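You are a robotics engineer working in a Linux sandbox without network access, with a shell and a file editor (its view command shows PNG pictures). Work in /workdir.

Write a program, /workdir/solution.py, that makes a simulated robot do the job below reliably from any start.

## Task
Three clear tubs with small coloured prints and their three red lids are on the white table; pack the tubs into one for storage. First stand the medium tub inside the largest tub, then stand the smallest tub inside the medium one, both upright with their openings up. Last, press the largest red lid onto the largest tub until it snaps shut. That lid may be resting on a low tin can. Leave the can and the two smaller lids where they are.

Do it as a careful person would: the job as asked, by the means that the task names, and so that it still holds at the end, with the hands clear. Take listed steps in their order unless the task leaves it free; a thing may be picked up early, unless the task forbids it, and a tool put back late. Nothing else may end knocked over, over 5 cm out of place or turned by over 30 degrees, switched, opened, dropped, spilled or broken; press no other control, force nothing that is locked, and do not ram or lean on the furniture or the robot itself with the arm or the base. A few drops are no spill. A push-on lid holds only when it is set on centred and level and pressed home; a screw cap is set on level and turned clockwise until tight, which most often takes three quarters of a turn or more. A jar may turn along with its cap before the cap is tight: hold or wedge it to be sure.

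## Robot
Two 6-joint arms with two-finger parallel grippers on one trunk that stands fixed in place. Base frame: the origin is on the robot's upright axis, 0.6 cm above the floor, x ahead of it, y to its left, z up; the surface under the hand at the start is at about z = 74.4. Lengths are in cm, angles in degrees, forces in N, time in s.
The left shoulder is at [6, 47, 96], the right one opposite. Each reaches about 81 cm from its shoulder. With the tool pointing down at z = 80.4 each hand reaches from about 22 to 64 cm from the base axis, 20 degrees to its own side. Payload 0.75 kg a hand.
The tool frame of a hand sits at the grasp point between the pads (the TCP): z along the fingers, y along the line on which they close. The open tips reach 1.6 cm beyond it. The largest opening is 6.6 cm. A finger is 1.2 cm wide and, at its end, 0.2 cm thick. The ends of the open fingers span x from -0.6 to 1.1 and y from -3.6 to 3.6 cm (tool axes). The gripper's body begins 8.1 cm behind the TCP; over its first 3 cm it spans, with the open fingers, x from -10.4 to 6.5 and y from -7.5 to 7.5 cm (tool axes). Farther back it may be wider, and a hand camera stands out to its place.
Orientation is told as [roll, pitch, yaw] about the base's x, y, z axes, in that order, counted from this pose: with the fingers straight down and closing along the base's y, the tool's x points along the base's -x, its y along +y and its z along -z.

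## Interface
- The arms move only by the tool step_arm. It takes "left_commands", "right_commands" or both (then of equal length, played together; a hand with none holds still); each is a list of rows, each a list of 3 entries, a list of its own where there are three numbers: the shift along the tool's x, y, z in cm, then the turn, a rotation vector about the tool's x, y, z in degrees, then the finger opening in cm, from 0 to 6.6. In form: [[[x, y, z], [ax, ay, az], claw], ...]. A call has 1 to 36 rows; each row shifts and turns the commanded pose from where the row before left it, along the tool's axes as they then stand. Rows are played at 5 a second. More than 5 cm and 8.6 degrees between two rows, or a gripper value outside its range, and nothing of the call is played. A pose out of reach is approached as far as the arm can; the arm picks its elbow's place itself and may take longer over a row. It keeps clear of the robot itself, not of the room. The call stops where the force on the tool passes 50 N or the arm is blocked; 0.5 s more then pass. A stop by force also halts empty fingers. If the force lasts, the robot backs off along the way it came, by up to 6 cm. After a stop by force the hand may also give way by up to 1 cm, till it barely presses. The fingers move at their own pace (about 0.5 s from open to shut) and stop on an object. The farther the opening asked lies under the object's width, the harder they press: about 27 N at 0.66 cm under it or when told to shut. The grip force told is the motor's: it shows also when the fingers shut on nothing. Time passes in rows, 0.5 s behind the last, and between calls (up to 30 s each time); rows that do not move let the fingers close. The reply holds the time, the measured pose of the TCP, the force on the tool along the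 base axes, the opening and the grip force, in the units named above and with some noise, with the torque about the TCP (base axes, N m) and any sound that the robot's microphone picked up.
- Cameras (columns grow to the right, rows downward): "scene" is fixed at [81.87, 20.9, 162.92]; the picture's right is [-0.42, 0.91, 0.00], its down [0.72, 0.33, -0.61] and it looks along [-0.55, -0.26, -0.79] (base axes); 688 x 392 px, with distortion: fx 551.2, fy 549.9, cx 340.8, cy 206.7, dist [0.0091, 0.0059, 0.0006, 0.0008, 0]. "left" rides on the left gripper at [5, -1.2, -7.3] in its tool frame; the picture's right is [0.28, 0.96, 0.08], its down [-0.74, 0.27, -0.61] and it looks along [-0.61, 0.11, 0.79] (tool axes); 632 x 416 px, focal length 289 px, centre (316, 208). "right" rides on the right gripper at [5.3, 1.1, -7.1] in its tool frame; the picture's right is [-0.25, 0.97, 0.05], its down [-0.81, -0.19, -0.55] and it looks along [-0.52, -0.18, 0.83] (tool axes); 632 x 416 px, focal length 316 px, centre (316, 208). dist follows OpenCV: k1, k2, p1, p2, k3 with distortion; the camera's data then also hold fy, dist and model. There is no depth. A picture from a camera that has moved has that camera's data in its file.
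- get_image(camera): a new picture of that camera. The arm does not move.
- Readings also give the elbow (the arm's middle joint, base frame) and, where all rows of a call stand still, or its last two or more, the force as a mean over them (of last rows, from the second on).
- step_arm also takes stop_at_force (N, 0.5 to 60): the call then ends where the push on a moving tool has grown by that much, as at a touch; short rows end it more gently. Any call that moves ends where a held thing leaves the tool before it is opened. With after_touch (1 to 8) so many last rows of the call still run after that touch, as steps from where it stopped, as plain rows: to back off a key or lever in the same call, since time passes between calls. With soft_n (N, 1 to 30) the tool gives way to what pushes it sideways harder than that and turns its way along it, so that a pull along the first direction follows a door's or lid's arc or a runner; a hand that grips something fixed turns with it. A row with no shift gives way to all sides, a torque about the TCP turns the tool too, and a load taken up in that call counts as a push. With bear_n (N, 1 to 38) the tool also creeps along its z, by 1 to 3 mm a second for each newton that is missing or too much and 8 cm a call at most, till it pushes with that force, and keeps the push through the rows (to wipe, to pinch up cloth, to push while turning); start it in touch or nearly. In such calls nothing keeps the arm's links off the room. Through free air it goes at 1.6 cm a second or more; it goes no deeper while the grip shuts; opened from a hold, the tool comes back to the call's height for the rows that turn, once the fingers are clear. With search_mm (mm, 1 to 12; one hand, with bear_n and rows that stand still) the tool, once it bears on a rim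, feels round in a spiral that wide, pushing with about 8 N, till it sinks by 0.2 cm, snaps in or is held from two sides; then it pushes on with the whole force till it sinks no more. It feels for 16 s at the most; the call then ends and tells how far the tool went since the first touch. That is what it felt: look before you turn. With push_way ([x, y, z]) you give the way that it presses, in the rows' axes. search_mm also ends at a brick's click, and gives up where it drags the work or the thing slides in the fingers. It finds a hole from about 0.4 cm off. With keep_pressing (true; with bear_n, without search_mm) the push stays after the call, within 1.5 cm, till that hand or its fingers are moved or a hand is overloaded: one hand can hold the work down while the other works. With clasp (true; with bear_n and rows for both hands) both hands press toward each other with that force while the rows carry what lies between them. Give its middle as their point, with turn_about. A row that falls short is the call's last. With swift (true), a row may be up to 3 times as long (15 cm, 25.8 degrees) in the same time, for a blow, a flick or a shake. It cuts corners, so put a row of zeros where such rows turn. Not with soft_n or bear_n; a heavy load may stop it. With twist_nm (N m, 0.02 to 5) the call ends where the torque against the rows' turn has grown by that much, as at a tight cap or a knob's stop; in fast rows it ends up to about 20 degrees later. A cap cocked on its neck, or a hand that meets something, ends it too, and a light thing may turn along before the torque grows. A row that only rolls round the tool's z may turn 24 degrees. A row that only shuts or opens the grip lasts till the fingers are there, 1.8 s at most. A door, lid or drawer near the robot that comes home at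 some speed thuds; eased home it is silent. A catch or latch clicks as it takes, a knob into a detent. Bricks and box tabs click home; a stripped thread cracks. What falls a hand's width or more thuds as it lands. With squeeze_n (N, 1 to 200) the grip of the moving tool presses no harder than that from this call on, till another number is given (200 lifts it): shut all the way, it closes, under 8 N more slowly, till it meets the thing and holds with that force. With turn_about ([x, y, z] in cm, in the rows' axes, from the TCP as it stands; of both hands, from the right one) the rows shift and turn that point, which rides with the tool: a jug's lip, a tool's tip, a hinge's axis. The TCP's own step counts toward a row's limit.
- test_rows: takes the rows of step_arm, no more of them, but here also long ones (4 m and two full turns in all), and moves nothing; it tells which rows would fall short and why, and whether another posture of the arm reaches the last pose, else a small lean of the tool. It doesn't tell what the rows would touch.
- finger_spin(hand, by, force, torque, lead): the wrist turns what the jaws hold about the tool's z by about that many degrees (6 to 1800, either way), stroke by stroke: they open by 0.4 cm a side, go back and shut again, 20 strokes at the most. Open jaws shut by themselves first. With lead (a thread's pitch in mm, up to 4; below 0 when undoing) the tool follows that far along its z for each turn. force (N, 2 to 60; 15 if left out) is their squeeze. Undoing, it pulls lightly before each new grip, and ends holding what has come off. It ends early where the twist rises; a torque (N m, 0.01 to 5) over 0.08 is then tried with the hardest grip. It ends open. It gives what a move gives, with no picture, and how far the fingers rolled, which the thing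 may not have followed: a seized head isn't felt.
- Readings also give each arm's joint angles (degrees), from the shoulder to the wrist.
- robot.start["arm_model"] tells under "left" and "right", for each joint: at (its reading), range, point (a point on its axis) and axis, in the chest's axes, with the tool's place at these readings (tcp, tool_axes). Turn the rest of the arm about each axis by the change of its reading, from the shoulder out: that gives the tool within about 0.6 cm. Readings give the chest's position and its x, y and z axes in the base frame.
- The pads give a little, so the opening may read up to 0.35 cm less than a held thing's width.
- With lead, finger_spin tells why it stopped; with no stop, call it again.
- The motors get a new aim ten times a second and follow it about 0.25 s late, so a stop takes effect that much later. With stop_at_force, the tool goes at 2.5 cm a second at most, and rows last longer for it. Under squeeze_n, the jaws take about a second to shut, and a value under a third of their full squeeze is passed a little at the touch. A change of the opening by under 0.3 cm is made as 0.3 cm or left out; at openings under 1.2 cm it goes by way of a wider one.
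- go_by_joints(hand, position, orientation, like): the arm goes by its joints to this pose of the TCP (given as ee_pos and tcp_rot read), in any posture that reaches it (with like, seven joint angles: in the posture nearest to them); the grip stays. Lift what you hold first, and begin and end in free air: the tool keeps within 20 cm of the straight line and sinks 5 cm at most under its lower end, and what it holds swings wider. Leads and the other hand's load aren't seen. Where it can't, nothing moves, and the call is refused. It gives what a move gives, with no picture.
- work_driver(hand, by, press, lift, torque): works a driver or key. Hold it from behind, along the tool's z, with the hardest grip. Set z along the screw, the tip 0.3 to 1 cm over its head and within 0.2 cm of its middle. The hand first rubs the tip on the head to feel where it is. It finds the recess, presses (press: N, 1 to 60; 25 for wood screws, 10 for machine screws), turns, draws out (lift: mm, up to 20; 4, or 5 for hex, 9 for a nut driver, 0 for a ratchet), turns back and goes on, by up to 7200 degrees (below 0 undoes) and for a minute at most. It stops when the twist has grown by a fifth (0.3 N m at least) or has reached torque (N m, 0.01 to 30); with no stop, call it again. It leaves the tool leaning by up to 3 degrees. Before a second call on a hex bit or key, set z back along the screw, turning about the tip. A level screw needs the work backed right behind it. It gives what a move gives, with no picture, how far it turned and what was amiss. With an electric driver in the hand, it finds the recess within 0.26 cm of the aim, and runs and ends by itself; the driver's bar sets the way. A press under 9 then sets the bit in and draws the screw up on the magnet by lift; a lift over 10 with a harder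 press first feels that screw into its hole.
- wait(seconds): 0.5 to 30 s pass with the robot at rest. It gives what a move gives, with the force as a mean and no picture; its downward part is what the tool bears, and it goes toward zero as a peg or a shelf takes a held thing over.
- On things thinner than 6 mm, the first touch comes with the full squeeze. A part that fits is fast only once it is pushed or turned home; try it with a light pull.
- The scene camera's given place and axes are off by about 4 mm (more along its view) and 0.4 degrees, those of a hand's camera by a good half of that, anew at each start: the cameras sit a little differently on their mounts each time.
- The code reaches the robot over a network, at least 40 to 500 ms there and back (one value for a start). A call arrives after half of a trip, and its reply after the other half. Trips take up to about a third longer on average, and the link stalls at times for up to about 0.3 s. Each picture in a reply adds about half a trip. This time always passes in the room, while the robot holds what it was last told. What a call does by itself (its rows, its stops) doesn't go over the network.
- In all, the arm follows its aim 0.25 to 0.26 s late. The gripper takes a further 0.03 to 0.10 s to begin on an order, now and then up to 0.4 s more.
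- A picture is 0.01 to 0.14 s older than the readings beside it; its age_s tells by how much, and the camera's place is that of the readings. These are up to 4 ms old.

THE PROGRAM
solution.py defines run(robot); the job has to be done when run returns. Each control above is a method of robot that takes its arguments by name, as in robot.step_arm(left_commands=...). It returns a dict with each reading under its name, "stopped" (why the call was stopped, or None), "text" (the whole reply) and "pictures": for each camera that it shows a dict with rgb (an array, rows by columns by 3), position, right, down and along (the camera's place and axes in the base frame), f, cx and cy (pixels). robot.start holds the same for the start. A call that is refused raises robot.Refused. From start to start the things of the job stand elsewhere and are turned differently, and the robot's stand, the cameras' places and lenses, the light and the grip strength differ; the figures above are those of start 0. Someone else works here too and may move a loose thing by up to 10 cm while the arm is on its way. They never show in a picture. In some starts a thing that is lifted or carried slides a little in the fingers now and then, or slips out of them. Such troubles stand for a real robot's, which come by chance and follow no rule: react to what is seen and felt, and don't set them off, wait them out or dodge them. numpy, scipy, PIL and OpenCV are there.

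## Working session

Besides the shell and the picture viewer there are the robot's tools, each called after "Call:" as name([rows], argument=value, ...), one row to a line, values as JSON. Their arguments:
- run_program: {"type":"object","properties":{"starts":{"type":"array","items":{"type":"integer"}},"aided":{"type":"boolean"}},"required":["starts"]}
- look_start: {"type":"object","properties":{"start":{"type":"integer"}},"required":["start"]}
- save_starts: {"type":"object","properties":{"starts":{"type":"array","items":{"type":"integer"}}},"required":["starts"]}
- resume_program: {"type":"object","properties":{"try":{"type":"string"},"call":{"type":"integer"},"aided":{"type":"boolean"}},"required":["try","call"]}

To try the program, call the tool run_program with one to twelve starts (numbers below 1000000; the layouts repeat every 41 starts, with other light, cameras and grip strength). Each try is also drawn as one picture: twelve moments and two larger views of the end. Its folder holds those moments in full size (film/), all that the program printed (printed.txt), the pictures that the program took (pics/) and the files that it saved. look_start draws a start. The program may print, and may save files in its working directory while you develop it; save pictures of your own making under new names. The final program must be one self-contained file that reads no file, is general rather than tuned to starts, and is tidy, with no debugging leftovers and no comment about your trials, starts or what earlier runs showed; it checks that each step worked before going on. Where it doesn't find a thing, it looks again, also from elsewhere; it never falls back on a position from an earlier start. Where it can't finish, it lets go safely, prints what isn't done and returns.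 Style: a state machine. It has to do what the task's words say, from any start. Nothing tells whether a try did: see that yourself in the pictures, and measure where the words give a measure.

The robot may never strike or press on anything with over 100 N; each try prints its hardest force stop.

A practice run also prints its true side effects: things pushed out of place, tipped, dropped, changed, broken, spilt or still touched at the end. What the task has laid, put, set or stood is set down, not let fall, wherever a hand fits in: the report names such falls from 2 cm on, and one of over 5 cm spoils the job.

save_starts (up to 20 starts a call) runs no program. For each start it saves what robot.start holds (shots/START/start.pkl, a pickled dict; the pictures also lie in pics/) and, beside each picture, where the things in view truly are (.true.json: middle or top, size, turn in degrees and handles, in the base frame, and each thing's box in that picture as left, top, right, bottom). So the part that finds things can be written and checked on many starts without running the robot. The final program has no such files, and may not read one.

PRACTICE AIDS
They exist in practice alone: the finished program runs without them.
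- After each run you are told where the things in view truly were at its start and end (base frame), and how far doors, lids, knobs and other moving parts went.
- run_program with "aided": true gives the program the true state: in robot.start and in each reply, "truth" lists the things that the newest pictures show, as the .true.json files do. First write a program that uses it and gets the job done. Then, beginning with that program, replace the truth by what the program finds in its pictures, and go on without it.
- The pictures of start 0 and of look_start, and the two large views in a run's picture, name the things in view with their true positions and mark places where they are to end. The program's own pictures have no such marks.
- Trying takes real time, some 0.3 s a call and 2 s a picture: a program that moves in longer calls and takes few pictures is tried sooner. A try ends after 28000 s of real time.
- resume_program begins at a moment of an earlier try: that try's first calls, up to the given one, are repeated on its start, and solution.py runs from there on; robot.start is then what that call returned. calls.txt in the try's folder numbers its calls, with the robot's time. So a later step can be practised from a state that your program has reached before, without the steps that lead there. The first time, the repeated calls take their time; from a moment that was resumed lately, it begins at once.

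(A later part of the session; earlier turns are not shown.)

```bash
cd /workdir/runs; grep -v "  move\|  route\|  view" 013_start3/trace.txt | cut -c1-150 | head -150
```

```text
camera shift [ 0.42  0.09 -0.22] 0.1
camera shift [ 0.04  0.33 -0.37] 0.26
STATE begin 0.0
STATE survey 1.9
  lead medium tub [45.  -3.2 80.5] 1.55 | true [44.9, -3.7] 79.5 tilt 0
  lead large lid [39.44 32.93 78.5 ] 1.54 | true [39.6, 32.8] 78.5 tilt 0
  lead large tub [41.4 16.2 81.7] 1.51 | true [41.2, 16.0] 80.7 tilt 0
  lead small tub [25.2 -8.6 79.3] 1.26 | true [24.6, -9.4] 78.3 tilt 0
STATE plan 10.6
  option left 0.67 -18 [ 0.09 -4.68  0.7 ] [-50.45  55.78   4.15  -0.    18.   130.45] [41.4 16.2 80.8]
STATE approach 10.6
   rim 4.68 [ 0.06 -0.16 -1.18] [ 0.68 -1.53] score 1.0 seen 0.93 vote 0.95 h 0.22 ok True
  saw medium tub [45.06 -3.36 79.32] [ 0.68 -1.53] | true [44.9, -3.7] 79.5 tilt 0
   rim 4.68 [-0.14 -0.18  0.03] [-0.11 -0.82] score 1.0 seen 0.84 vote 0.84 h 0.25 ok True
  saw medium tub [44.92 -3.54 79.35] [ 0.57 -2.35] | true [44.9, -3.7] 79.5 tilt 0
   rim 4.68 [-0.13 -0.09  0.  ] [-0.52  0.27] score 1.0 seen 0.73 vote 0.75 h 0.24 ok True
  saw medium tub [44.79 -3.64 79.35] [ 0.05 -2.09] | true [44.9, -3.7] 79.5 tilt 0
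STATE grasp 23.3
  grip 0.0 [40.16 -2.59 80.  ] w 0.32 33.3
   rim 4.68 [-0.21 -0.33 -0.44] [ 3.64 -1.31] score 1.0 seen 0.43 vote 0.4 h 0.16 ok True
  held (([0.23, 0.14, 0.53]), ([ 0.57, -3.82,  0.32])) | true [44.4, -3.9] 88.7 tilt 5
STATE carry 29.3
   rim 4.68 [ 0.01 -0.01  0.03] [0.39 0.3 ] score 1.0 seen 0.51 vote 0.53 h 0.17 ok True
  held (([0.24, 0.13, 0.5 ]), ([ 0.17, -4.08,  0.21])) | true [49.1, 13.4] 88.9 tilt 2
   rim 5.63 [-0.34 -0.16 -1.01] [-1.   -1.79] score 0.99 seen 0.67 vote 0.56 h 0.12 ok True
  saw large tub [41.06 16.04 80.69] [-1.   -1.79] | true [41.2, 16.0] 80.7 tilt 0
STATE nest 32.3
   rim 4.68 [ 0.03  0.03 -0.04] [-0.43 -0.21] score 1.0 seen 0.55 vote 0.51 h 0.17 ok True
  held (([0.2 , 0.12, 0.54]), ([ 0.5 , -3.75,  0.29])) | true [47.9, 13.3] 88.1 tilt 1
   rim 5.63 [ 0.05 -0.01  0.03] [ 0.3  -0.57] score 1.0 seen 0.66 vote 0.62 h 0.16 ok True
  saw large tub [41.11 16.03 80.71] [-0.7  -2.37] | true [41.2, 16.0] 80.7 tilt 0
   rim 4.68 [ 0.03 -0.06 -0.01] [ 0.14 -0.53] score 1.0 seen 0.62 vote 0.62 h 0.17 ok True
  held (([0.24, 0.07, 0.56]), ([ 0.92, -4.05,  0.46])) | true [41.7, 15.6] 87.8 tilt 1
   rim 5.63 [ 0.    0.25 -0.14] [-0.02  0.73] score 0.91 seen 0.69 vote 0.63 h 0.19 ok True
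  above | true [41.2, 16.0] 80.7 tilt 0 Disc(centre=([41.11, 16.28, 80.58]), axis=([-0.01, -0.03,  1.  ]))
   rim 4.68 [-0.01  0.02 -0.03] [ 0.24 -0.14] score 1.0 seen 0.67 vote 0.66 h 0.19 ok True
  held (([0.22, 0.09, 0.58]), ([ 0.96, -4.33,  0.49])) | true [41.6, 15.6] 82.8 tilt 0
  mid None | true [41.2, 16.0] 80.7 tilt 0
   rim 4.68 [-0.01 -0.02  0.01] [ 0.24 -0.65] score 1.0 seen 0.67 vote 0.66 h 0.27 ok True
  held (([0.24, 0.1 , 0.58]), ([ 1.44, -4.78,  0.7 ])) | true [41.7, 15.6] 80.7 tilt 0
  low None | true [41.2, 16.0] 80.7 tilt 0
  grip 1.1 [37.4  17.91 81.21] w 1.11 0.1
STATE inspect 46.0
   rim 5.63 [ 0.05  0.41 -0.14] [1.26 0.68] score 1.0 seen 0.88 vote 0.89 h 0.24 ok True
  saw large tub [41.16 16.44 80.58] [ 0.55 -1.69] | true [41.2, 16.0] 80.7 tilt 0
   rim 4.68 [ 0.35 -0.33 -0.05] [-0.68 -0.42] score 1.0 seen 0.89 vote 0.91 h 0.3 ok True
  inside (([ 0.35, -0.33, -0.05]), (0.799379744804294)) | true [41.5, 15.7] 79.8 tilt 0
STATE plan 47.8
  option left 0.33 10 [ 0.58 -3.53  0.66] [-67.95  55.26   3.74   0.   -10.     7.95] [41.16 16.44 78.78]
STATE approach 47.8
   rim 3.53 [-0.01 -1.19 -1.44] [-1.31  2.11] score 0.9 seen 0.97 vote 0.99 h 0.39 ok True
  saw small tub [25.19 -9.79 77.86] [-1.31  2.11] | true [24.6, -9.4] 78.3 tilt 0
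   rim 3.53 [ 0.2   0.39 -0.04] [3.79 0.81] score 0.27 seen 0.98 vote 0.17 h 0.03 ok True
SETBACK approach the small tub is not seen where it was
STATE recover 55.1
  grip 6.6 [27.79 -7.33 85.69] w 6.59 0.1
STATE plan 58.7
STATE survey 58.7
  lead small tub [ 25.6 -15.2  79.3] 1.59 | true [25.0, -15.9] 78.3 tilt 0
STATE plan 66.0
  option left 1.72 -31 [0.29 3.53 0.79] [-65.71  56.23   0.96  -0.    31.   155.71] [41.16 16.44 78.78]
STATE approach 66.0
   rim 3.53 [-0.68 -0.93 -1.5 ] [-0.76  2.8 ] score 0.99 seen 0.86 vote 0.9 h 0.38 ok True
  saw small tub [ 24.92 -16.13  77.8 ] [-0.76  2.8 ] | true [25.0, -15.9] 78.3 tilt 0
   rim 3.53 [-0.24 -0.09  0.16] [-0.97 -2.11] score 1.0 seen 0.71 vote 0.73 h 0.39 ok True
  saw small tub [ 24.68 -16.22  77.96] [-1.74  0.68] | true [25.0, -15.9] 78.3 tilt 0
   rim 3.53 [-0.03 -0.06  0.08] [-1.4   0.23] score 1.0 seen 0.56 vote 0.56 h 0.39 ok True
  saw small tub [ 24.65 -16.27  78.04] [-3.14  0.91] | true [25.0, -15.9] 78.3 tilt 0
STATE grasp 78.4
  grip 0.0 [ 28.09 -15.45  78.48] w 0.38 33.1
   rim 3.53 [ 0.03 -0.09 -0.08] [-0.41 -0.54] score 0.54 seen 0.21 vote 0.25 h 0.21 ok True
  held (([ 0.03, -0.02,  0.11]), ([0.46, 0.42, 0.28])) | true [25.6, -16.0] 88.1 tilt 4
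STATE carry 84.2
   rim 3.53 [-0.13 -0.07 -0.31] [-1.09 -3.2 ] score 1.0 seen 0.39 vote 0.41 h 0.17 ok True
  held (([-0.06,  0.09,  0.42]), ([3.25, 0.96, 2.11])) | true [35.1, 17.9] 87.6 tilt 5
   rim 5.63 [-0.39 -0.2  -0.18] [ 2.51 -2.02] score 1.0 seen 0.61 vote 0.6 h 0.23 ok True
  saw large tub [40.78 16.23 80.4 ] [ 3.06 -3.71] | true [41.2, 16.0] 80.7 tilt 0
STATE nest 88.9
   rim 3.53 [-0.07 -0.03 -0.07] [-0.4  -1.18] score 0.89 seen 0.34 vote 0.35 h 0.16 ok True
  held (([-0.06,  0.15,  0.51]), ([4.25, 1.14, 2.83])) | true [35.7, 17.1] 86.8 tilt 2
   rim 5.63 [ 0.02 -0.   -0.01] [ 0.83 -0.27] score 1.0 seen 0.57 vote 0.53 h 0.23 ok True
  saw large tub [40.8  16.23 80.39] [ 3.89 -3.99] | true [41.2, 16.0] 80.7 tilt 0
   rim 4.68 [ 0.37 -0.33 -0.04] [-0.08 -0.11] score 0.97 seen 0.58 vote 0.58 h 0.36 ok True
   rim 3.53 [ 0.01 -0.05 -0.04] [ 0.86 -0.57] score 0.97 seen 0.56 vote 0.46 h 0.12 ok True
  held (([-0.04,  0.13,  0.56]), ([4.59, 0.2 , 3.07])) | true [41.8, 15.9] 86.8 tilt 3
   rim 5.63 [-0.05 -0.23 -0.08] [-0.62  1.24] score 0.73 seen 0.47 vote 0.3 h 0.13 ok True
  above | true [41.2, 16.0] 80.7 tilt 0 Disc(centre=([40.74, 16.  , 80.31]), axis=([ 0.06, -0.05,  1.  ]))
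   rim 3.53 [0.08 0.08 0.08] [-0.88  1.66] score 0.93 seen 0.55 vote 0.54 h 0.17 ok True
  held (([-0.07,  0.07,  0.45]), ([3.38, 1.36, 2.21])) | true [41.8, 16.0] 81.7 tilt 4
  mid None | true [41.2, 16.0] 80.7 tilt 0
   rim 3.53 [-0.09 -0.05 -0.11] [-0.26 -1.7 ] score 1.0 seen 0.56 vote 0.51 h 0.23 ok True
  held (([-0.08,  0.14,  0.57]), ([4.77, 1.32, 3.22])) | true [42.1, 15.8] 79.9 tilt 4
  low None | true [41.8, 16.1] 81.3 tilt 8
  grip 1.1 [45.21 15.81 79.96] w 1.05 0.0
STATE inspect 102.7
   rim 5.63 [1.63 0.4  0.01] [-2.33  2.38] score 0.94 seen 0.89 vote 0.71 h 0.19 ok True
  saw large tub [42.43 16.63 80.4 ] [ 1.56 -1.61] | true [42.8, 16.4] 80.7 tilt 0
   rim 3.53 [-0.47 -0.19  0.  ] [-0.76  0.03] score 0.74 seen 0.9 vote 0.62 h 0.31 ok True
  inside (([-0.47, -0.19,  0.  ]), (0.7584918769233696)) | true [42.3, 16.2] 78.9 tilt 0
STATE plan 104.5
  option left 0.0 0 [ 0.27 -5.68  1.1 ] [-13.8   35.73   3.59   0.     0.     3.8 ] [42.43 16.63 81.2 ]
STATE approach 104.5
   lid [ 0.54  0.27 -0.29] [-1.04 -1.95] miss 0.12 arc 0.94 ok True
  saw large lid [39.98 33.2  78.21] [-1.04 -1.95] | true [39.6, 32.8] 78.5 tilt 0
   lid [ 0.  -0.2  0. ] [0.68 0.61] miss 0.08 arc 0.78 ok True
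  saw large lid [39.98 33.   78.21] [-0.36 -1.34] | true [39.6, 32.8] 78.5 tilt 0
   lid [-0.07 -0.2   0.02] [0.34 0.25] miss 0.06 arc 0.53 ok True
  saw large lid [39.91 32.8  78.24] [-0.02 -1.1 ] | true [39.6, 32.8] 78.5 tilt 0
STATE grasp 112.5
   lid [ 0.   -0.07  0.32] [1.47 3.02] miss 0.05 arc 0.39 ok True
  saw large lid [39.92 32.73 78.56] [1.45 1.92] | true [39.7, 32.8] 78.5 tilt 0
  touch [0.03 0.02 0.14] [ 0.   -0.07  0.32]
  grip 0.0 [41.19 38.25 79.59] w 0.78 32.8
   lid [-0.17  0.17 -0.11] [-0.2   1.84] miss 0.07 arc 0.39 ok True
  held (([0.19, 0.14, 0.11]), ([0.52, 1.77, 0.03])) | true [39.4, 32.8] 84.5 tilt 2
STATE carry 119.2
   lid [-0.01 -0.06  0.01] [ 0.13 -0.22] miss 0.08 arc 0.39 ok True
  held (([0.17, 0.08, 0.1 ]), ([0.3 , 1.65, 0.02])) | true [37.2, 8.7] 84.5 tilt 1
   rim 5.63 [ 0.37 -0.14  0.49] [-3.29  0.66] score 0.98 seen 0.51 vote 0.47 h 0.15 ok True
  saw large tub [42.79 16.49 80.88] [-1.73 -0.95] | true [42.8, 16.4] 80.7 tilt 0
STATE lay_lid 122.9
   lid [ 0.02  0.02 -0.01] [0.06 0.15] miss 0.08 arc 0.39 ok True
  held (([0.17, 0.1 , 0.12]), ([0.32, 1.81, 0.03])) | true [37.8, 9.0] 83.0 tilt 1
   rim 5.63 [-0.01 -0.11 -0.02] [ 0.18 -0.26] score 0.98 seen 0.5 vote 0.47 h 0.14 ok True
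  saw large tub [42.78 16.38 80.87] [-1.55 -1.21] | true [42.8, 16.4] 80.7 tilt 0
   lid [ 0.01  0.04 -0.  ] [-0.06  0.12] miss 0.08 arc 0.39 ok True
  held (([0.17, 0.14, 0.12]), ([0.44, 1.88, 0.03])) | true [39.1, 11.0] 83.2 tilt 1
   rim 5.63 [ 0.1   0.   -0.04] [-0.07 -0.2 ] score 1.0 seen 0.44 vote 0.42 h 0.19 ok True
  saw large tub [42.88 16.38 80.83] [-1.62 -1.4 ] | true [42.8, 16.4] 80.7 tilt 0
   lid [-0.01 -0.02 -0.  ] [ 0.05 -0.04] miss 0.08 arc 0.39 ok True
  held (([0.17, 0.12, 0.12]), ([0.37, 1.86, 0.03])) | true [40.2, 12.6] 83.3 tilt 1
   rim 5.63 [ 0.04 -0.02 -0.04] [ 0.19 -0.04] score 0.93 seen 0.36 vote 0.37 h 0.27 ok True
  saw large tub [42.92 16.36 80.79] [-1.43 -1.44] | true [42.8, 16.4] 80.7 tilt 0
   lid [-0.01 -0.03  0.03] [-0.15  0.16] miss 0.08 arc 0.39 ok True
  held (([0.16, 0.09, 0.09]), ([0.58, 1.93, 0.04])) | true [41.0, 13.9] 83.1 tilt 1
   rim 5.63 [ 0.06 -0.04  0.  ] [ 0.02 -0.08] score 0.69 seen 0.27 vote 0.29 h 0.27 ok True
  saw large tub [42.98 16.32 80.79] [-1.4  -1.53] | true [42.8, 16.4] 80.7 tilt 0
   lid [ 0.01  0.02 -0.03] [0.12 0.12] miss 0.07 arc 0.39 ok True
  held (([0.16, 0.12, 0.12]), ([0.54, 2.09, 0.04])) | true [42.7, 16.6] 82.5 tilt 1
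  before [43.08 16.3  80.74] [-0.03  0.07  1.38] | true [42.8, 16.4] 80.7 tilt 0
  grip 2.2 [46.19 20.86 83.73] w 2.19 0.1
STATE seat_lid 136.4
   lid [-0.08  0.15 -0.19] [-2.01  2.48] miss 0.03 arc 0.42 ok True
  saw large lid [42.98 16.44 81.35] [-3.41  0.96] | true [42.7, 16.6] 81.6 tilt 3
  SEAT [-0.1   0.13  0.61] [-2.01  2.48 -0.07] | true [42.8, 16.4] 80.7 tilt 0
STATE press 138.6
   lid [-0.01  0.31  0.15] [-0.13 -0.36] miss 0.04 arc 1.0 ok True
  saw large lid [42.97 16.75 81.51] [-3.54  0.6 ] | true [42.7, 16.6] 81.6 tilt 3
Traceback (most recent call last):
  File "solution.py", line 1252, in run
```

```bash
cd /workdir/runs; grep -v "  move\|  route\|  view" 013_start10/trace.txt | cut -c1-150 | awk '/large lid/&&!/lead/{p=1} p' | head -90
```

```text
  saw large lid [40.75 18.15 79.25] [-4.74  2.51] | true [40.1, 18.7] 79.1 tilt 0
   lid [-0.33  0.45  0.27] [-2.04 -1.14] miss 0.12 arc 0.44 ok True
  saw large lid [40.42 18.6  79.52] [-6.79  1.38] | true [40.1, 18.7] 79.1 tilt 0
   lid [-0.23 -0.08 -0.05] [ 0.99 -1.81] miss 0.13 arc 0.36 ok True
  saw large lid [40.19 18.51 79.47] [-5.8  -0.44] | true [40.1, 18.7] 79.1 tilt 0
STATE grasp 113.4
   lid [ 0.21 -0.59 -0.53] [2.27 2.86] miss 0.07 arc 0.31 ok True
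  saw large lid [40.39 17.92 78.93] [-3.53  2.42] | true [40.1, 18.7] 79.1 tilt 0
  touch [-0.03 -0.05 -0.23] [ 0.21 -0.59 -0.53]
  grip 0.0 [45.19 20.19 81.04] w 0.67 26.6
   lid [ 0.47 -0.58 -0.35] [3.   4.27] miss 0.14 arc 0.25 ok True
  held None | true [40.1, 18.9] 84.2 tilt 0
STATE carry 122.1
  TEXT stopped in row 18 (left hand): the held thing left the tool; the commanded pose is now the measured one
SETBACK carry the left arm stopped in row 18 (left hand): the held thing left the tool; the commanded pose is now the measured one
STATE recover 127.5
  grip 1.5 [42.12 -4.49 84.89] w 1.5 0.0
STATE plan 131.9
STATE survey 131.9
  lead large lid [35.19 -5.76 78.5 ] 1.04 | true [33.7, -5.7] 75.6 tilt 0
STATE plan 138.7
  option right 0.97 10 [0.65 5.68 1.11] [ 48.87  46.42   3.38   0.   -10.    -8.87] [44.68 -2.54 82.13]
STATE approach 138.7
   lid [-1.65 -0.15 -3.1 ] [ 1.   -0.66] miss 0.03 arc 0.53 ok True
  saw large lid [33.54 -5.9  75.4 ] [ 1.   -0.66] | true [33.7, -5.7] 75.6 tilt 0
   lid [ 0.22 -0.01  0.02] [0.28 0.61] miss 0.05 arc 0.56 ok True
  saw large lid [33.75 -5.91 75.42] [ 1.29 -0.05] | true [33.7, -5.7] 75.6 tilt 0
   lid [ 0.12 -0.02 -0.05] [-0.05 -0.26] miss 0.07 arc 0.42 ok True
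  saw large lid [33.87 -5.92 75.37] [ 1.24 -0.31] | true [33.7, -5.7] 75.6 tilt 0
STATE grasp 152.2
   lid [ 0.21  0.1  -0.09] [-0.08 -2.03] miss 0.03 arc 0.31 ok True
  saw large lid [34.08 -5.82 75.28] [ 1.16 -2.34] | true [33.8, -5.6] 75.6 tilt 0
  touch [0.3  0.22 0.2 ] [ 0.21  0.1  -0.09]
  grip 0.0 [38.32 -9.78 76.7 ] w 0.78 27.2
   lid [ 0.39  0.14 -0.37] [ 0.26 -0.73] miss 0.04 arc 0.31 ok True
  held (([-0.33, -0.15,  0.42]), ([ 0.27, -0.73, -0.04])) | true [34.1, -5.7] 84.0 tilt 1
STATE carry 161.8
   lid [-0.   -0.01  0.33] [-0.1  -4.13] miss 0.04 arc 0.31 ok True
  held (([-0.38, -0.16,  0.09]), ([ 2.98, -3.82, -0.32])) | true [38.7, 4.7] 85.4 tilt 3
   rim 5.63 [ 2.15  1.12 -1.54] [-1.61 -6.71] score 0.52 seen 0.47 vote 0.26 h 0.17 ok True
  saw large tub [46.83 -1.43 79.8 ] [-1.88 -6.98] | true [46.3, -1.7] 81.3 tilt 0
STATE lay_lid 165.6
   lid [ 0.13 -0.07  0.18] [ 3.93 -0.61] miss 0.05 arc 0.28 ok True
   lid [ 22.31 -22.35  -8.21] [5.55 9.46] miss 0.04 arc 0.31 ok False
  held None | true [41.3, 5.7] 83.1 tilt 7
   rim 5.63 [-0.17 -0.09  0.32] [-0.99 -1.36] score 0.3 seen 0.27 vote 0.15 h 0.18 ok True
SETBACK lay_lid the large tub is not seen where it was
STATE recover 168.8
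STATE put_down 173.5
  grip 2.5 [37.66 -9.93 77.61] w 2.53 0.1
STATE plan 181.9
STATE survey 181.9
  lead large tub [46.4 -1.6 81.7] 1.07 | true [46.6, -1.6] 81.3 tilt 0
STATE plan 187.9
  option right 0.84 -18 [-0.05  5.68  1.12] [ 49.54  42.68  -0.54   0.    18.   -99.54] [46.4 -1.6 82.5]
STATE approach 187.9
   lid [-0.33  0.3   0.21] [-1.68 -0.65] miss 0.02 arc 0.56 ok True
  saw large lid [33.55 -5.62 75.58] [-0.44 -0.96] | true [33.7, -5.6] 75.6 tilt 0
   lid [ 0.11 -0.04 -0.05] [ 0.04 -0.09] miss 0.03 arc 0.61 ok True
  saw large lid [33.66 -5.66 75.53] [-0.4  -1.05] | true [33.7, -5.6] 75.6 tilt 0
   lid [ 0.05 -0.05 -0.03] [-1.68  0.51] miss 0.05 arc 0.36 ok True
  saw large lid [33.71 -5.72 75.5 ] [-2.09 -0.54] | true [33.7, -5.6] 75.6 tilt 0
STATE grasp 200.1
   lid [ 0.   -0.1   0.02] [ 0.38 -0.95] miss 0.04 arc 0.33 ok True
  saw large lid [33.71 -5.82 75.52] [-1.71 -1.49] | true [33.7, -5.6] 75.6 tilt 0
  touch [0.07 0.05 0.15] [ 0.   -0.1   0.02]
  grip 0.0 [29.57 -9.54 76.62] w 0.74 27.0
   lid [-0.25  0.05 -0.31] [0.22 0.29] miss 0.04 arc 0.28 ok True
   lid [ 36.04 -11.   -14.22] [2.36 0.11] miss 0.03 arc 0.11 ok False
  held None | true [33.4, -5.7] 84.7 tilt 0
STATE carry 209.8
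   lid [0.1  0.55 0.34] [ 3.07 14.52] miss 0.05 arc 0.28 ok True
  held None | true [55.6, -3.0] 85.3 tilt 2
   rim 5.63 [ 0.19 -0.29 -0.42] [0.05 1.6 ] score 1.0 seen 0.44 vote 0.43 h 0.19 ok True
  saw large tub [46.59 -1.89 81.28] [0.05 1.6 ] | true [46.6, -1.6] 81.3 tilt 0
STATE lay_lid 215.1
   lid [0.18 0.63 0.54] [ 4.63 17.21] miss 0.06 arc 0.31 ok True
  held (([ 0.78,  0.07, -0.32]), ([16.05,  1.58,  8.22])) | true [55.6, -2.8] 84.1 tilt 2
   rim 5.63 [ 0.03  0.   -0.05] [0.38 0.1 ] score 1.0 seen 0.44 vote 0.42 h 0.2 ok True
  saw large tub [46.62 -1.89 81.23] [0.43 1.7 ] | true [46.6, -1.6] 81.3 tilt 0
   lid [ 0.2  -0.18  1.19] [ 2.79 11.42] miss 0.07 arc 0.25 ok True
  held None | true [53.0, -3.3] 83.3 tilt 9
   rim 5.63 [-0.49 -0.04  0.11] [-0.17 -0.92] score 0.92 seen 0.41 vote 0.39 h 0.12 ok True
  saw large tub [46.13 -1.92 81.34] [0.26 0.77] | true [46.0, -1.7] 81.3 tilt 0
   lid [ 0.08 -0.21  0.33] [2.84 5.99] miss 0.06 arc 0.25 ok True
  held None | true [50.4, -2.8] 83.2 tilt 8
   rim 5.63 [-1.21 -0.55  0.01] [ 0.02 -0.06] score 0.29 seen 0.32 vote 0.15 h 0.18 ok True
SETBACK lay_lid the large tub is not seen where it was
STATE give_up 225.1
STATE finish 225.1
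```

```bash
cd /workdir; wc -l src/*.py; cat src/p1_base.py src/p2_vision.py
```

```text
  118 src/p1_base.py
  281 src/p2_vision.py
   98 src/p3_room.py
  206 src/p4_arm.py
  170 src/p5_plan.py
  348 src/p6_job.py
 1221 total
"""Nest three clear tubs and snap the largest red lid onto the largest tub.

Lengths are in cm, angles in degrees and forces in N, in the robot's base frame.
The file runs from geometry over vision, the arm and the planner to the state machine (class Job).
"""
from collections import Counter
from typing import NamedTuple

import cv2
import numpy as np
from scipy import ndimage as ndi
from scipy.optimize import least_squares
from scipy.spatial.transform import Rotation as Rot

# ------------------------------------------------------------------------------------------------
# Things and geometry
# ------------------------------------------------------------------------------------------------

UP = np.array([0.0, 0.0, 1.0])
TABLE = 75.0  # rough height at which searches begin; the hand cameras measure every working height
TALL = 25.0   # how high a bystander on the table is taken to be at the most


class Kind(NamedTuple):
    """A round thing, described by the rim on which the fingers pinch it."""
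    name: str
    radius: float   # of the rim's middle line
    height: float   # of the rim above the thing's foot
    bite: float     # how far below the rim the fingertips grip
    opening: float  # of the fingers while they come down


LARGE = Kind("large tub", 5.63, 6.7, 1.0, 3.0)
MEDIUM = Kind("medium tub", 4.68, 5.5, 0.95, 3.0)
SMALL = Kind("small tub", 3.53, 4.3, 0.95, 3.0)
LID = Kind("large lid", 5.68, 1.0, 0.5, 4.2)
TUBS = (LARGE, MEDIUM, SMALL)
FLOOR = 0.3                                            # thickness of a tub's bottom
LID_OUTLINE = ((6.05, -1.0), (6.0, -0.15), (5.85, 0))  # radius and height of the lid's edges
LID_RESTING = 0.8                                      # top of a loose, seated lid above the tub's rim


class Disc(NamedTuple):
    """Where a rim lies: its centre and the unit vector of its axis."""
    centre: np.ndarray
    axis: np.ndarray = UP

    def moved(self, shift):
        return Disc(self.centre + shift, self.axis)

    def raised(self, height):
        return self.moved(height * self.axis)


class Pose(NamedTuple):
    """Place and axes (as columns) of a tool; both may carry leading batch dimensions."""
    place: np.ndarray
    axes: np.ndarray

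    def moved(self, shift):
        return Pose(self.place + shift, self.axes)

    def backed(self, distance):
        return self.moved(-distance * self.axes[..., 2])

    def to_tool(self, disc):
        return Disc((disc.centre - self.place) @ self.axes, disc.axis @ self.axes)

    def to_base(self, disc):
        return Disc(self.place + self.axes @ disc.centre, self.axes @ disc.axis)


def norm(vectors):
    return np.linalg.norm(vectors, axis=-1)


def unit(vectors):
    return vectors / np.maximum(norm(vectors), 1e-9)[..., None]


def apart(a, b):
    """Distance between places as seen from above."""
    return norm(a[..., :2] - b[..., :2])


def angle(a, b):
    return np.degrees(np.arccos(np.clip(a @ b, -1, 1)))


def wrap(degrees):
    return (degrees + 180) % 360 - 180


def turn(order, *angles):
    return Rot.from_euler(order, np.stack(np.broadcast_arrays(*angles), -1), degrees=True).as_matrix()


def swing(a, b):
    """The smallest rotation that takes the unit vector a to b."""
    return Rot.from_rotvec(unit(np.cross(a, b)) * angle(a, b), degrees=True).as_matrix()


def spokes(count, axis=UP):
    """Unit vectors all round an axis."""
    a = np.arange(count) * 2 * np.pi / count
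    u = unit(np.cross([0, 1, 0], axis))
    return np.outer(np.cos(a), u) + np.outer(np.sin(a), np.cross(axis, u))


def span(half, step):
    n = int(round(half / step))
    return np.arange(-n, n + 1) * step


def lattice(*ranges):
    return np.stack(np.meshgrid(*ranges, indexing="ij"), -1).reshape(-1, len(ranges))


# ------------------------------------------------------------------------------------------------
# Vision
# ------------------------------------------------------------------------------------------------

class View:
    """A picture with the camera that took it."""

    def __init__(self, picture, shift=0.0):
        self.rgb = np.ascontiguousarray(picture["rgb"], np.uint8)
        self.eye = np.array(picture["position"], float) + shift
        self.axes = Rot.from_matrix(np.array([picture[k] for k in ("right", "down", "along")]).T).as_matrix()
        self.focal = np.array([picture["f"], picture.get("fy", picture["f"])], float)
        self.middle = np.array([picture["cx"], picture["cy"]], float)
        self.distortion = np.array(picture.get("dist", np.zeros(5)), float)

    def project(self, points):
        local = (points - self.eye) @ self.axes
        flat = local[..., :2] / np.maximum(local[..., 2:], 1e-3)
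        if self.distortion.any():
            k1, k2, p1, p2, k3 = self.distortion
            x, y = np.clip(flat[..., 0], -1.2, 1.2), np.clip(flat[..., 1], -1.2, 1.2)
            rr = np.minimum(x * x + y * y, 1.5)
            flat = flat * (1 + rr * (k1 + rr * (k2 + rr * k3)))[..., None] + np.stack(
                [2 * p1 * x * y + p2 * (rr + 2 * x * x), 2 * p2 * x * y + p1 * (rr + 2 * y * y)], -1)
        return flat * self.focal + self.middle

    def rays(self, pixels):
        flat = ((pixels - self.middle) / self.focal).reshape(-1, 1, 2)
        flat = cv2.undistortPoints(flat, np.eye(3), self.distortion)[:, 0]
        return np.c_[flat, np.ones(len(flat))] @ self.axes.T

    def hits(self, rays, disc):
        """Where rays meet the plane of a disc, counted from its centre."""
        depth = ((disc.centre - self.eye) @ disc.axis) / np.minimum(rays @ disc.axis, -1e-3)
        return self.eye + rays * depth[:, None] - disc.centre

    def read(self, image, points):
        return sample(image, self.project(points))


class Lead(NamedTuple):
    """A place at which a picture from afar suggests a thing."""
    score: float
    kind: Kind
    centre: np.ndarray


def sample(image, pixels):
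    """Image values at fractional pixels; zero outside the picture."""
    rows = np.clip(pixels, -9, 9999).astype(np.float32).reshape(-1, pixels.shape[-2], 2)
    parts = [cv2.remap(image, rows[i:i + 30000], None, cv2.INTER_LINEAR) for i in range(0, len(rows), 30000)]
    return np.concatenate(parts).reshape(pixels.shape[:-1] + image.shape[2:])


def blur(image, sigma):
    return cv2.GaussianBlur(image.astype(np.float32), (0, 0), sigma)


def grow(mask, size):
    return cv2.dilate(mask.astype(np.uint8), np.ones((size, size))) > 0


def across(tangents):
    return unit(tangents)[..., ::-1] * [-1, 1]


def camera_shift(view, pose):
    """How far a hand's camera sits from its given place (tool axes), by the outline of the open fingers."""
    edges = (([0.745, 3.565, 1.6], [-0.205, -0.42, 1], -np.linspace(0.25, 2.2, 8)),
             ([0.745, 3.3, 1.6], [-0.96, 0, 0], np.linspace(0.2, 0.8, 6)),
             ([-0.215, 3.3, 1.6], [-0.357, 0.098, -1], np.linspace(0.25, 2.2, 8)))
    points = np.concatenate([start + np.outer(steps, way) for start, way, steps in edges])
    ways = np.concatenate([np.tile(way, (len(steps), 1)) for _, way, steps in edges])
    points = pose.place + np.r_[points, points * [1, -1, 1]] @ pose.axes.T
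    ways = np.r_[ways, ways * [-1, 1, -1]] @ pose.axes.T
    light = blur(view.rgb.max(2), 1.0)
    out = across(view.project(points + 0.01 * ways) - view.project(points))
    shifts = lattice(span(0.7, 0.07), span(0.7, 0.07), span(1.2, 0.15)) @ view.axes.T
    pixels = view.project(points - shifts[:, None])
    contrast = np.log((sample(light, pixels + 3 * out) + 5) / (sample(light, pixels - 3 * out) + 5))
    shift = shifts[np.clip(contrast, -0.5, 0.5).mean(1).argmax()]
    line = view.project(points - shift)[:, None] + span(4, 0.1)[:, None] * out[:, None]
    rise = sample(light, line + 0.7 * out[:, None]) - sample(light, line - 0.7 * out[:, None])
    found = line[np.arange(len(line)), rise.argmax(1)]
    fit = least_squares(lambda s: ((view.project(points - s) - found) * out).sum(1), shift,
                        loss="soft_l1", f_scale=0.5)
    trace('camera shift', fit.x @ pose.axes, np.median(abs(fit.fun)))
    return fit.x @ pose.axes if np.median(abs(fit.fun)) < 0.8 else np.zeros(3)


def fit_disc(view, rays, weights, outline, start, guess, depth):
    """The disc whose outline the rays graze, and each ray's miss.

    The smaller the depth by which the guess may be off, the more the disc keeps the guess's height and axis.
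    """
    def disc_of(x):
        return Disc(x[:3], unit(np.r_[x[3:], 1]))

    def misses(x):
        return np.min([norm(view.hits(rays, disc_of(x).raised(h))) - r for r, h in outline], 0)

    def residuals(x):
        miss = weights * misses(x) / 0.04
        return np.r_[0.04 * np.sign(miss) * np.sqrt(np.log1p(miss ** 2)),
                     0.16 / depth * (x[:3] - guess.centre) @ guess.axis,
                     1.2 / depth * (x[3:] - guess.axis[:2] / guess.axis[2])]

    fit = least_squares(residuals, np.r_[start.centre, start.axis[:2] / start.axis[2]], x_scale=[1, 1, 1, 0.2, 0.2])
    return disc_of(fit.x), abs(misses(fit.x))


def within(view, disc, guess, reach, depth):
    """Whether a disc lies within reach of the guess across the line of sight, and within depth of its height."""
    aside = view.hits((disc.centre - view.eye)[None], guess)[0]
    return norm(aside) < 1.5 * reach and abs((disc.centre - guess.centre) @ guess.axis) < depth + 0.3


def see_rim(view, radius, guess, reach, depth):
    """A tub's rim near the guess, as a thin bright ring: the disc and a score from 0 to 1, or None and 0."""
    scale = view.focal[0] / norm(guess.centre - view.eye)
    light = blur(view.rgb[..., 1], 1.5)
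    clear = (light > 0.5 * np.percentile(light, 80)).astype(np.float32)
    clear = cv2.erode(clear, np.ones((9, 9)), borderValue=0)
    grey = np.log(view.rgb.mean(2) + 20)
    coarse, fine = blur(grey, max(0.8, 0.09 * scale)), blur(grey, max(0.7, 0.05 * scale))
    flank = max(0.3, 2.5 / scale)

    def ridge(image, centres, ways, radii):
        pixels = [view.project(centres + ways * (radii + k * flank)) for k in (-1, 0, 1)]
        inner, crest, outer = (sample(image, p) for p in pixels)
        seen = sample(clear, pixels[0]) * sample(clear, pixels[2])
        return (2 * crest - inner - outer - 0.6 * abs(inner - outer)) * seen, seen

    sight = (guess.centre - view.eye) / abs(guess.centre - view.eye)[2]
    steps = lattice(span(reach, 0.15), span(reach, 0.15), span(depth, min(0.4, depth / 2)))
    centres = guess.centre + steps * [1, 1, 0] + steps[:, 2:] * sight
    votes = np.concatenate([
        np.tanh(ridge(coarse, part[:, None], spokes(48, guess.axis), radius)[0] / 0.04).clip(-0.2, 1).mean(1)
        for part in np.array_split(centres, len(centres) // 5000 + 1)])
    disc = Disc(centres[votes.argmax()], guess.axis)
    for half in (0.45, 0.3, 0.2, 0.15):
        ways, radii = spokes(180, disc.axis), radius + span(half, 0.015)
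        crest, seen = ridge(fine, disc.centre, ways[:, None], radii[:, None])
        crest = ndi.gaussian_filter1d(np.clip(crest, -0.05, 0.4), 2, axis=0, mode="wrap")
        best, strength, seen = crest.argmax(1), crest.max(1), seen.min(1) > 0.9
        good = seen & (best > 0) & (best < len(radii) - 1) & (strength > 0.004)
        if good.sum() < 25:
            return None, 0.0
        rays = (disc.centre + ways * radii[best][:, None] - view.eye)[good]
        weights = np.sqrt(np.clip(strength[good] / 0.04, 0, 1))
        disc, misses = fit_disc(view, rays, weights, [(radius, 0)], disc, guess, depth)
    score = weights[misses < 0.06].sum() / max(seen.sum(), 70)
    trace('   rim', radius, disc.centre - guess.centre, np.degrees(disc.axis - guess.axis)[:2], 'score', score, 'seen', seen.mean(), 'vote', votes.max(), 'h', np.median(strength[good]), 'ok', within(view, disc, guess, reach, depth))
    return (disc, score) if within(view, disc, guess, reach, depth) else (None, 0.0)


def redness_of(view):
    """How much redder than the picture's light parts each pixel is, and the convex red patches."""
    image = blur(view.rgb, 1.0)
    light = image[image[..., 1] >= np.percentile(image[..., 1], 85)]
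    redness = image[..., 0] - image[..., 1] * np.median((light[:, 0] + 1) / (light[:, 1] + 1))
    red = ((redness > 0.14 * (image[..., 0] + image[..., 1] + 10)) & (redness > 15)).astype(np.uint8)
    for contour in cv2.findContours(red, cv2.RETR_EXTERNAL, cv2.CHAIN_APPROX_SIMPLE)[0]:
        cv2.fillConvexPoly(red, cv2.convexHull(contour), 1)
    return redness, red


def red_outlines(view, least_area):
    """For each red patch, the rays along those parts of its outline that lie against something light."""
    redness, red = redness_of(view)
    green = blur(view.rgb[..., 1], 1.0)
    steps = span(4, 0.25) - 0.5
    for contour in cv2.findContours(red, cv2.RETR_EXTERNAL, cv2.CHAIN_APPROX_NONE)[0]:
        if cv2.contourArea(contour) < least_area:
            continue
        line = ndi.gaussian_filter1d(contour[:, 0].astype(float), 2, axis=0, mode="wrap")
        out = across(np.roll(line, -2, 0) - np.roll(line, 2, 0))
        out *= np.sign(((line - line.mean(0)) * out).sum())
        profile = sample(redness, line[:, None] + steps[:, None] * out[:, None])
        fall = profile[:, 0] - profile[:, -1]
        offset = steps[0] + 0.25 * ((profile - profile[:, -1:]).sum(1) / np.maximum(fall, 1) - 0.5)
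        good = (sample(green, line + 5 * out) > 0.45 * np.percentile(green, 90)) & (abs(offset) < 3) & (fall > 12)
        if good.sum() > 20:
            yield view.rays((line + offset[:, None] * out)[good])


def fit_circle(points):
    """Centre, radius and typical miss of the circle through points that lie in a nearly level plane."""
    weights = np.ones(len(points))
    for _ in range(6):
        terms = np.c_[2 * points[:, :2], np.ones(len(points))]
        x, y, rest = np.linalg.lstsq(terms * weights[:, None], norm(points[:, :2]) ** 2 * weights, rcond=None)[0]
        centre, radius = np.array([x, y, 0]), np.sqrt(max(rest + x * x + y * y, 1e-6))
        misses = abs(apart(points, centre) - radius)
        weights = 1 / (1 + (misses / (2 * np.median(misses) + 0.03)) ** 2)
    return centre, radius, np.median(misses)


def see_lid(view, guess, reach, depth):
    """The large lid near the guess, by its red outline, or None."""
    outlines = sorted(red_outlines(view, 1500), key=len, reverse=True)
    for rays in outlines:
        centre, radius, _ = fit_circle(view.hits(rays, guess.raised(-0.5)))
        sight = (guess.raised(-0.5).centre + centre - view.eye) * (LID_OUTLINE[0][0] + 0.15) / radius
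        disc = Disc(view.eye + sight, guess.axis).raised(0.5)
        for freedom in (0.2, 2.0):
            disc, misses = fit_disc(view, rays, 1, LID_OUTLINE, disc, disc, freedom)
        arc = (unit(view.hits(rays[misses < 0.08], disc)) @ spokes(36, disc.axis).T > 0.996).any(0).mean()
        trace('   lid', disc.centre - guess.centre, np.degrees(disc.axis - guess.axis)[:2], 'miss', np.median(misses) * 10, 'arc', arc, 'ok', within(view, disc, guess, reach, depth))
        if arc > 0.3 and np.median(misses) < 0.08 and within(view, disc, guess, reach, depth):
            return disc
    return None


def see(view, kind, guess, reach, depth):
    """The disc of a thing in a close view, or None if it is not near the guess."""
    if kind is LID:
        return see_lid(view, guess, reach, depth)
    disc, score = see_rim(view, kind.radius, guess, reach, depth)
    return disc if score > 0.45 else None


def lid_leads(view):
    """Red discs of about the large lid's size."""
    plane = Disc((TABLE + 3.5) * UP)
    for rays in red_outlines(view, 150):
        centre, radius, miss = fit_circle(view.hits(rays, plane))
        yield Lead(1.6 - 0.9 * abs(radius - 6.35) - 1.5 * miss, LID, plane.centre + centre)


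def tub_leads(view, table=None):
    """Places where a ring of small dark prints lies under a thin bright rim, on a plain light ground."""
    smooth, ground = blur(view.rgb, 0.9), cv2.medianBlur(view.rgb, 15).astype(np.float32)
    white = np.median(ground[ground.mean(2) >= np.percentile(ground.mean(2), 60)], 0)
    tone = (ground / white).mean(2)
    plain = ((tone > 0.42) & (np.ptp(ground / white, axis=2) < 0.2 * tone)).astype(np.float32)
    dip = (1 - smooth / (ground + 1)).max(2)
    _, labels, boxes, _ = cv2.connectedComponentsWithStats(((dip > 0.1) | (plain == 0)).astype(np.uint8))
    bulky = boxes[:, 2:4].max(1) > 28
    bulky[labels[(smooth / white).max(2) < 0.42]] = True
    bulky[0] = False
    prints = np.clip((dip - 0.035) / 0.12, 0, 1) * ~grow(bulky[labels], 7)
    smear = blur(prints, 1.0)
    grey = blur(np.log(view.rgb.mean(2) + 20), 0.6)
    beside = np.maximum(grey, np.log(blur(cv2.medianBlur(view.rgb, 9).mean(2), 1.0) + 20) - 0.02)
    grain = max(np.median(abs(grey - blur(grey, 2))[plain > 0]), 1e-3)
    feet = lattice(np.arange(0.0, 85), np.arange(-125.0, 125), [TABLE])[:, None]
    area = grow(plain, 15) & (table is None or grow(table.outline, 41))
    feet = feet[view.read(area.astype(np.float32), feet + 2 * UP)[:, 0] > 0]
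    if not len(feet):
        return
    ring, nudges = spokes(32), lattice(span(0.4, 0.2), span(0.4, 0.2), [0])
    behind = np.clip(0.5 + 2.5 * ((feet - view.eye) / abs(feet - view.eye)[..., 2:])[:, 0] @ ring.T, 0, 1)

    def all_round(values):
        return np.sqrt(values.reshape(len(values), 4, -1).mean(2)).mean(1)

    for kind in TUBS:
        radius, rise = kind.radius, kind.height * UP
        on_wall = all_round(np.mean([view.read(smear, feet + ring * radius * (0.895 + 0.08 * t) + rise * t)
                                     for t in (0.4, 0.6)], 0))
        around = view.project(feet + ring * (radius + 1.27) + rise * behind[..., None])
        off_wall = all_round(sample(smear, around))
        best = np.argsort(0.7 * off_wall - on_wall)[:800]
        inside = view.project(feet[best] + ring * radius * 0.6 + rise / 2)
        tint = np.log((np.median(sample(smooth, around[best]), 1) + 10) / (np.median(sample(smooth, inside), 1) + 10))
        centres = feet[best] + nudges + rise
        rim = view.project(centres[:, :, None] + spokes(64) * (radius + 0.07))
        out = 2 * across(np.roll(rim, 1, 2) - np.roll(rim, -1, 2))
        a, b = (sample(grey, rim) - sample(beside, rim + side * out) for side in (1, -1))
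        crest = (np.tanh((a + b - 0.5 * abs(a - b)) / (8 * grain)) * sample(plain, rim) * (abs(a - b) < 0.25)).mean(2)
        pick = np.arange(len(best)), crest.argmax(1)
        scores = (crest[pick] - 0.39 * np.median(crest, 1) + on_wall[best] - 0.84 * off_wall[best]
                  - 0.12 * np.sqrt(sample(prints, rim[pick]).mean(1)) + 0.3 * sample(plain, inside).mean(1)
                  - 0.37 * np.minimum(abs(tint.mean(1)), 0.3) - np.minimum(np.ptp(tint, axis=1), 0.1))
        for _ in range(6):
            centre = centres[pick][scores.argmax()]
            yield Lead(scores.max(), kind, centre)
            scores[apart(centres[pick], centre) < 4] = -9
```

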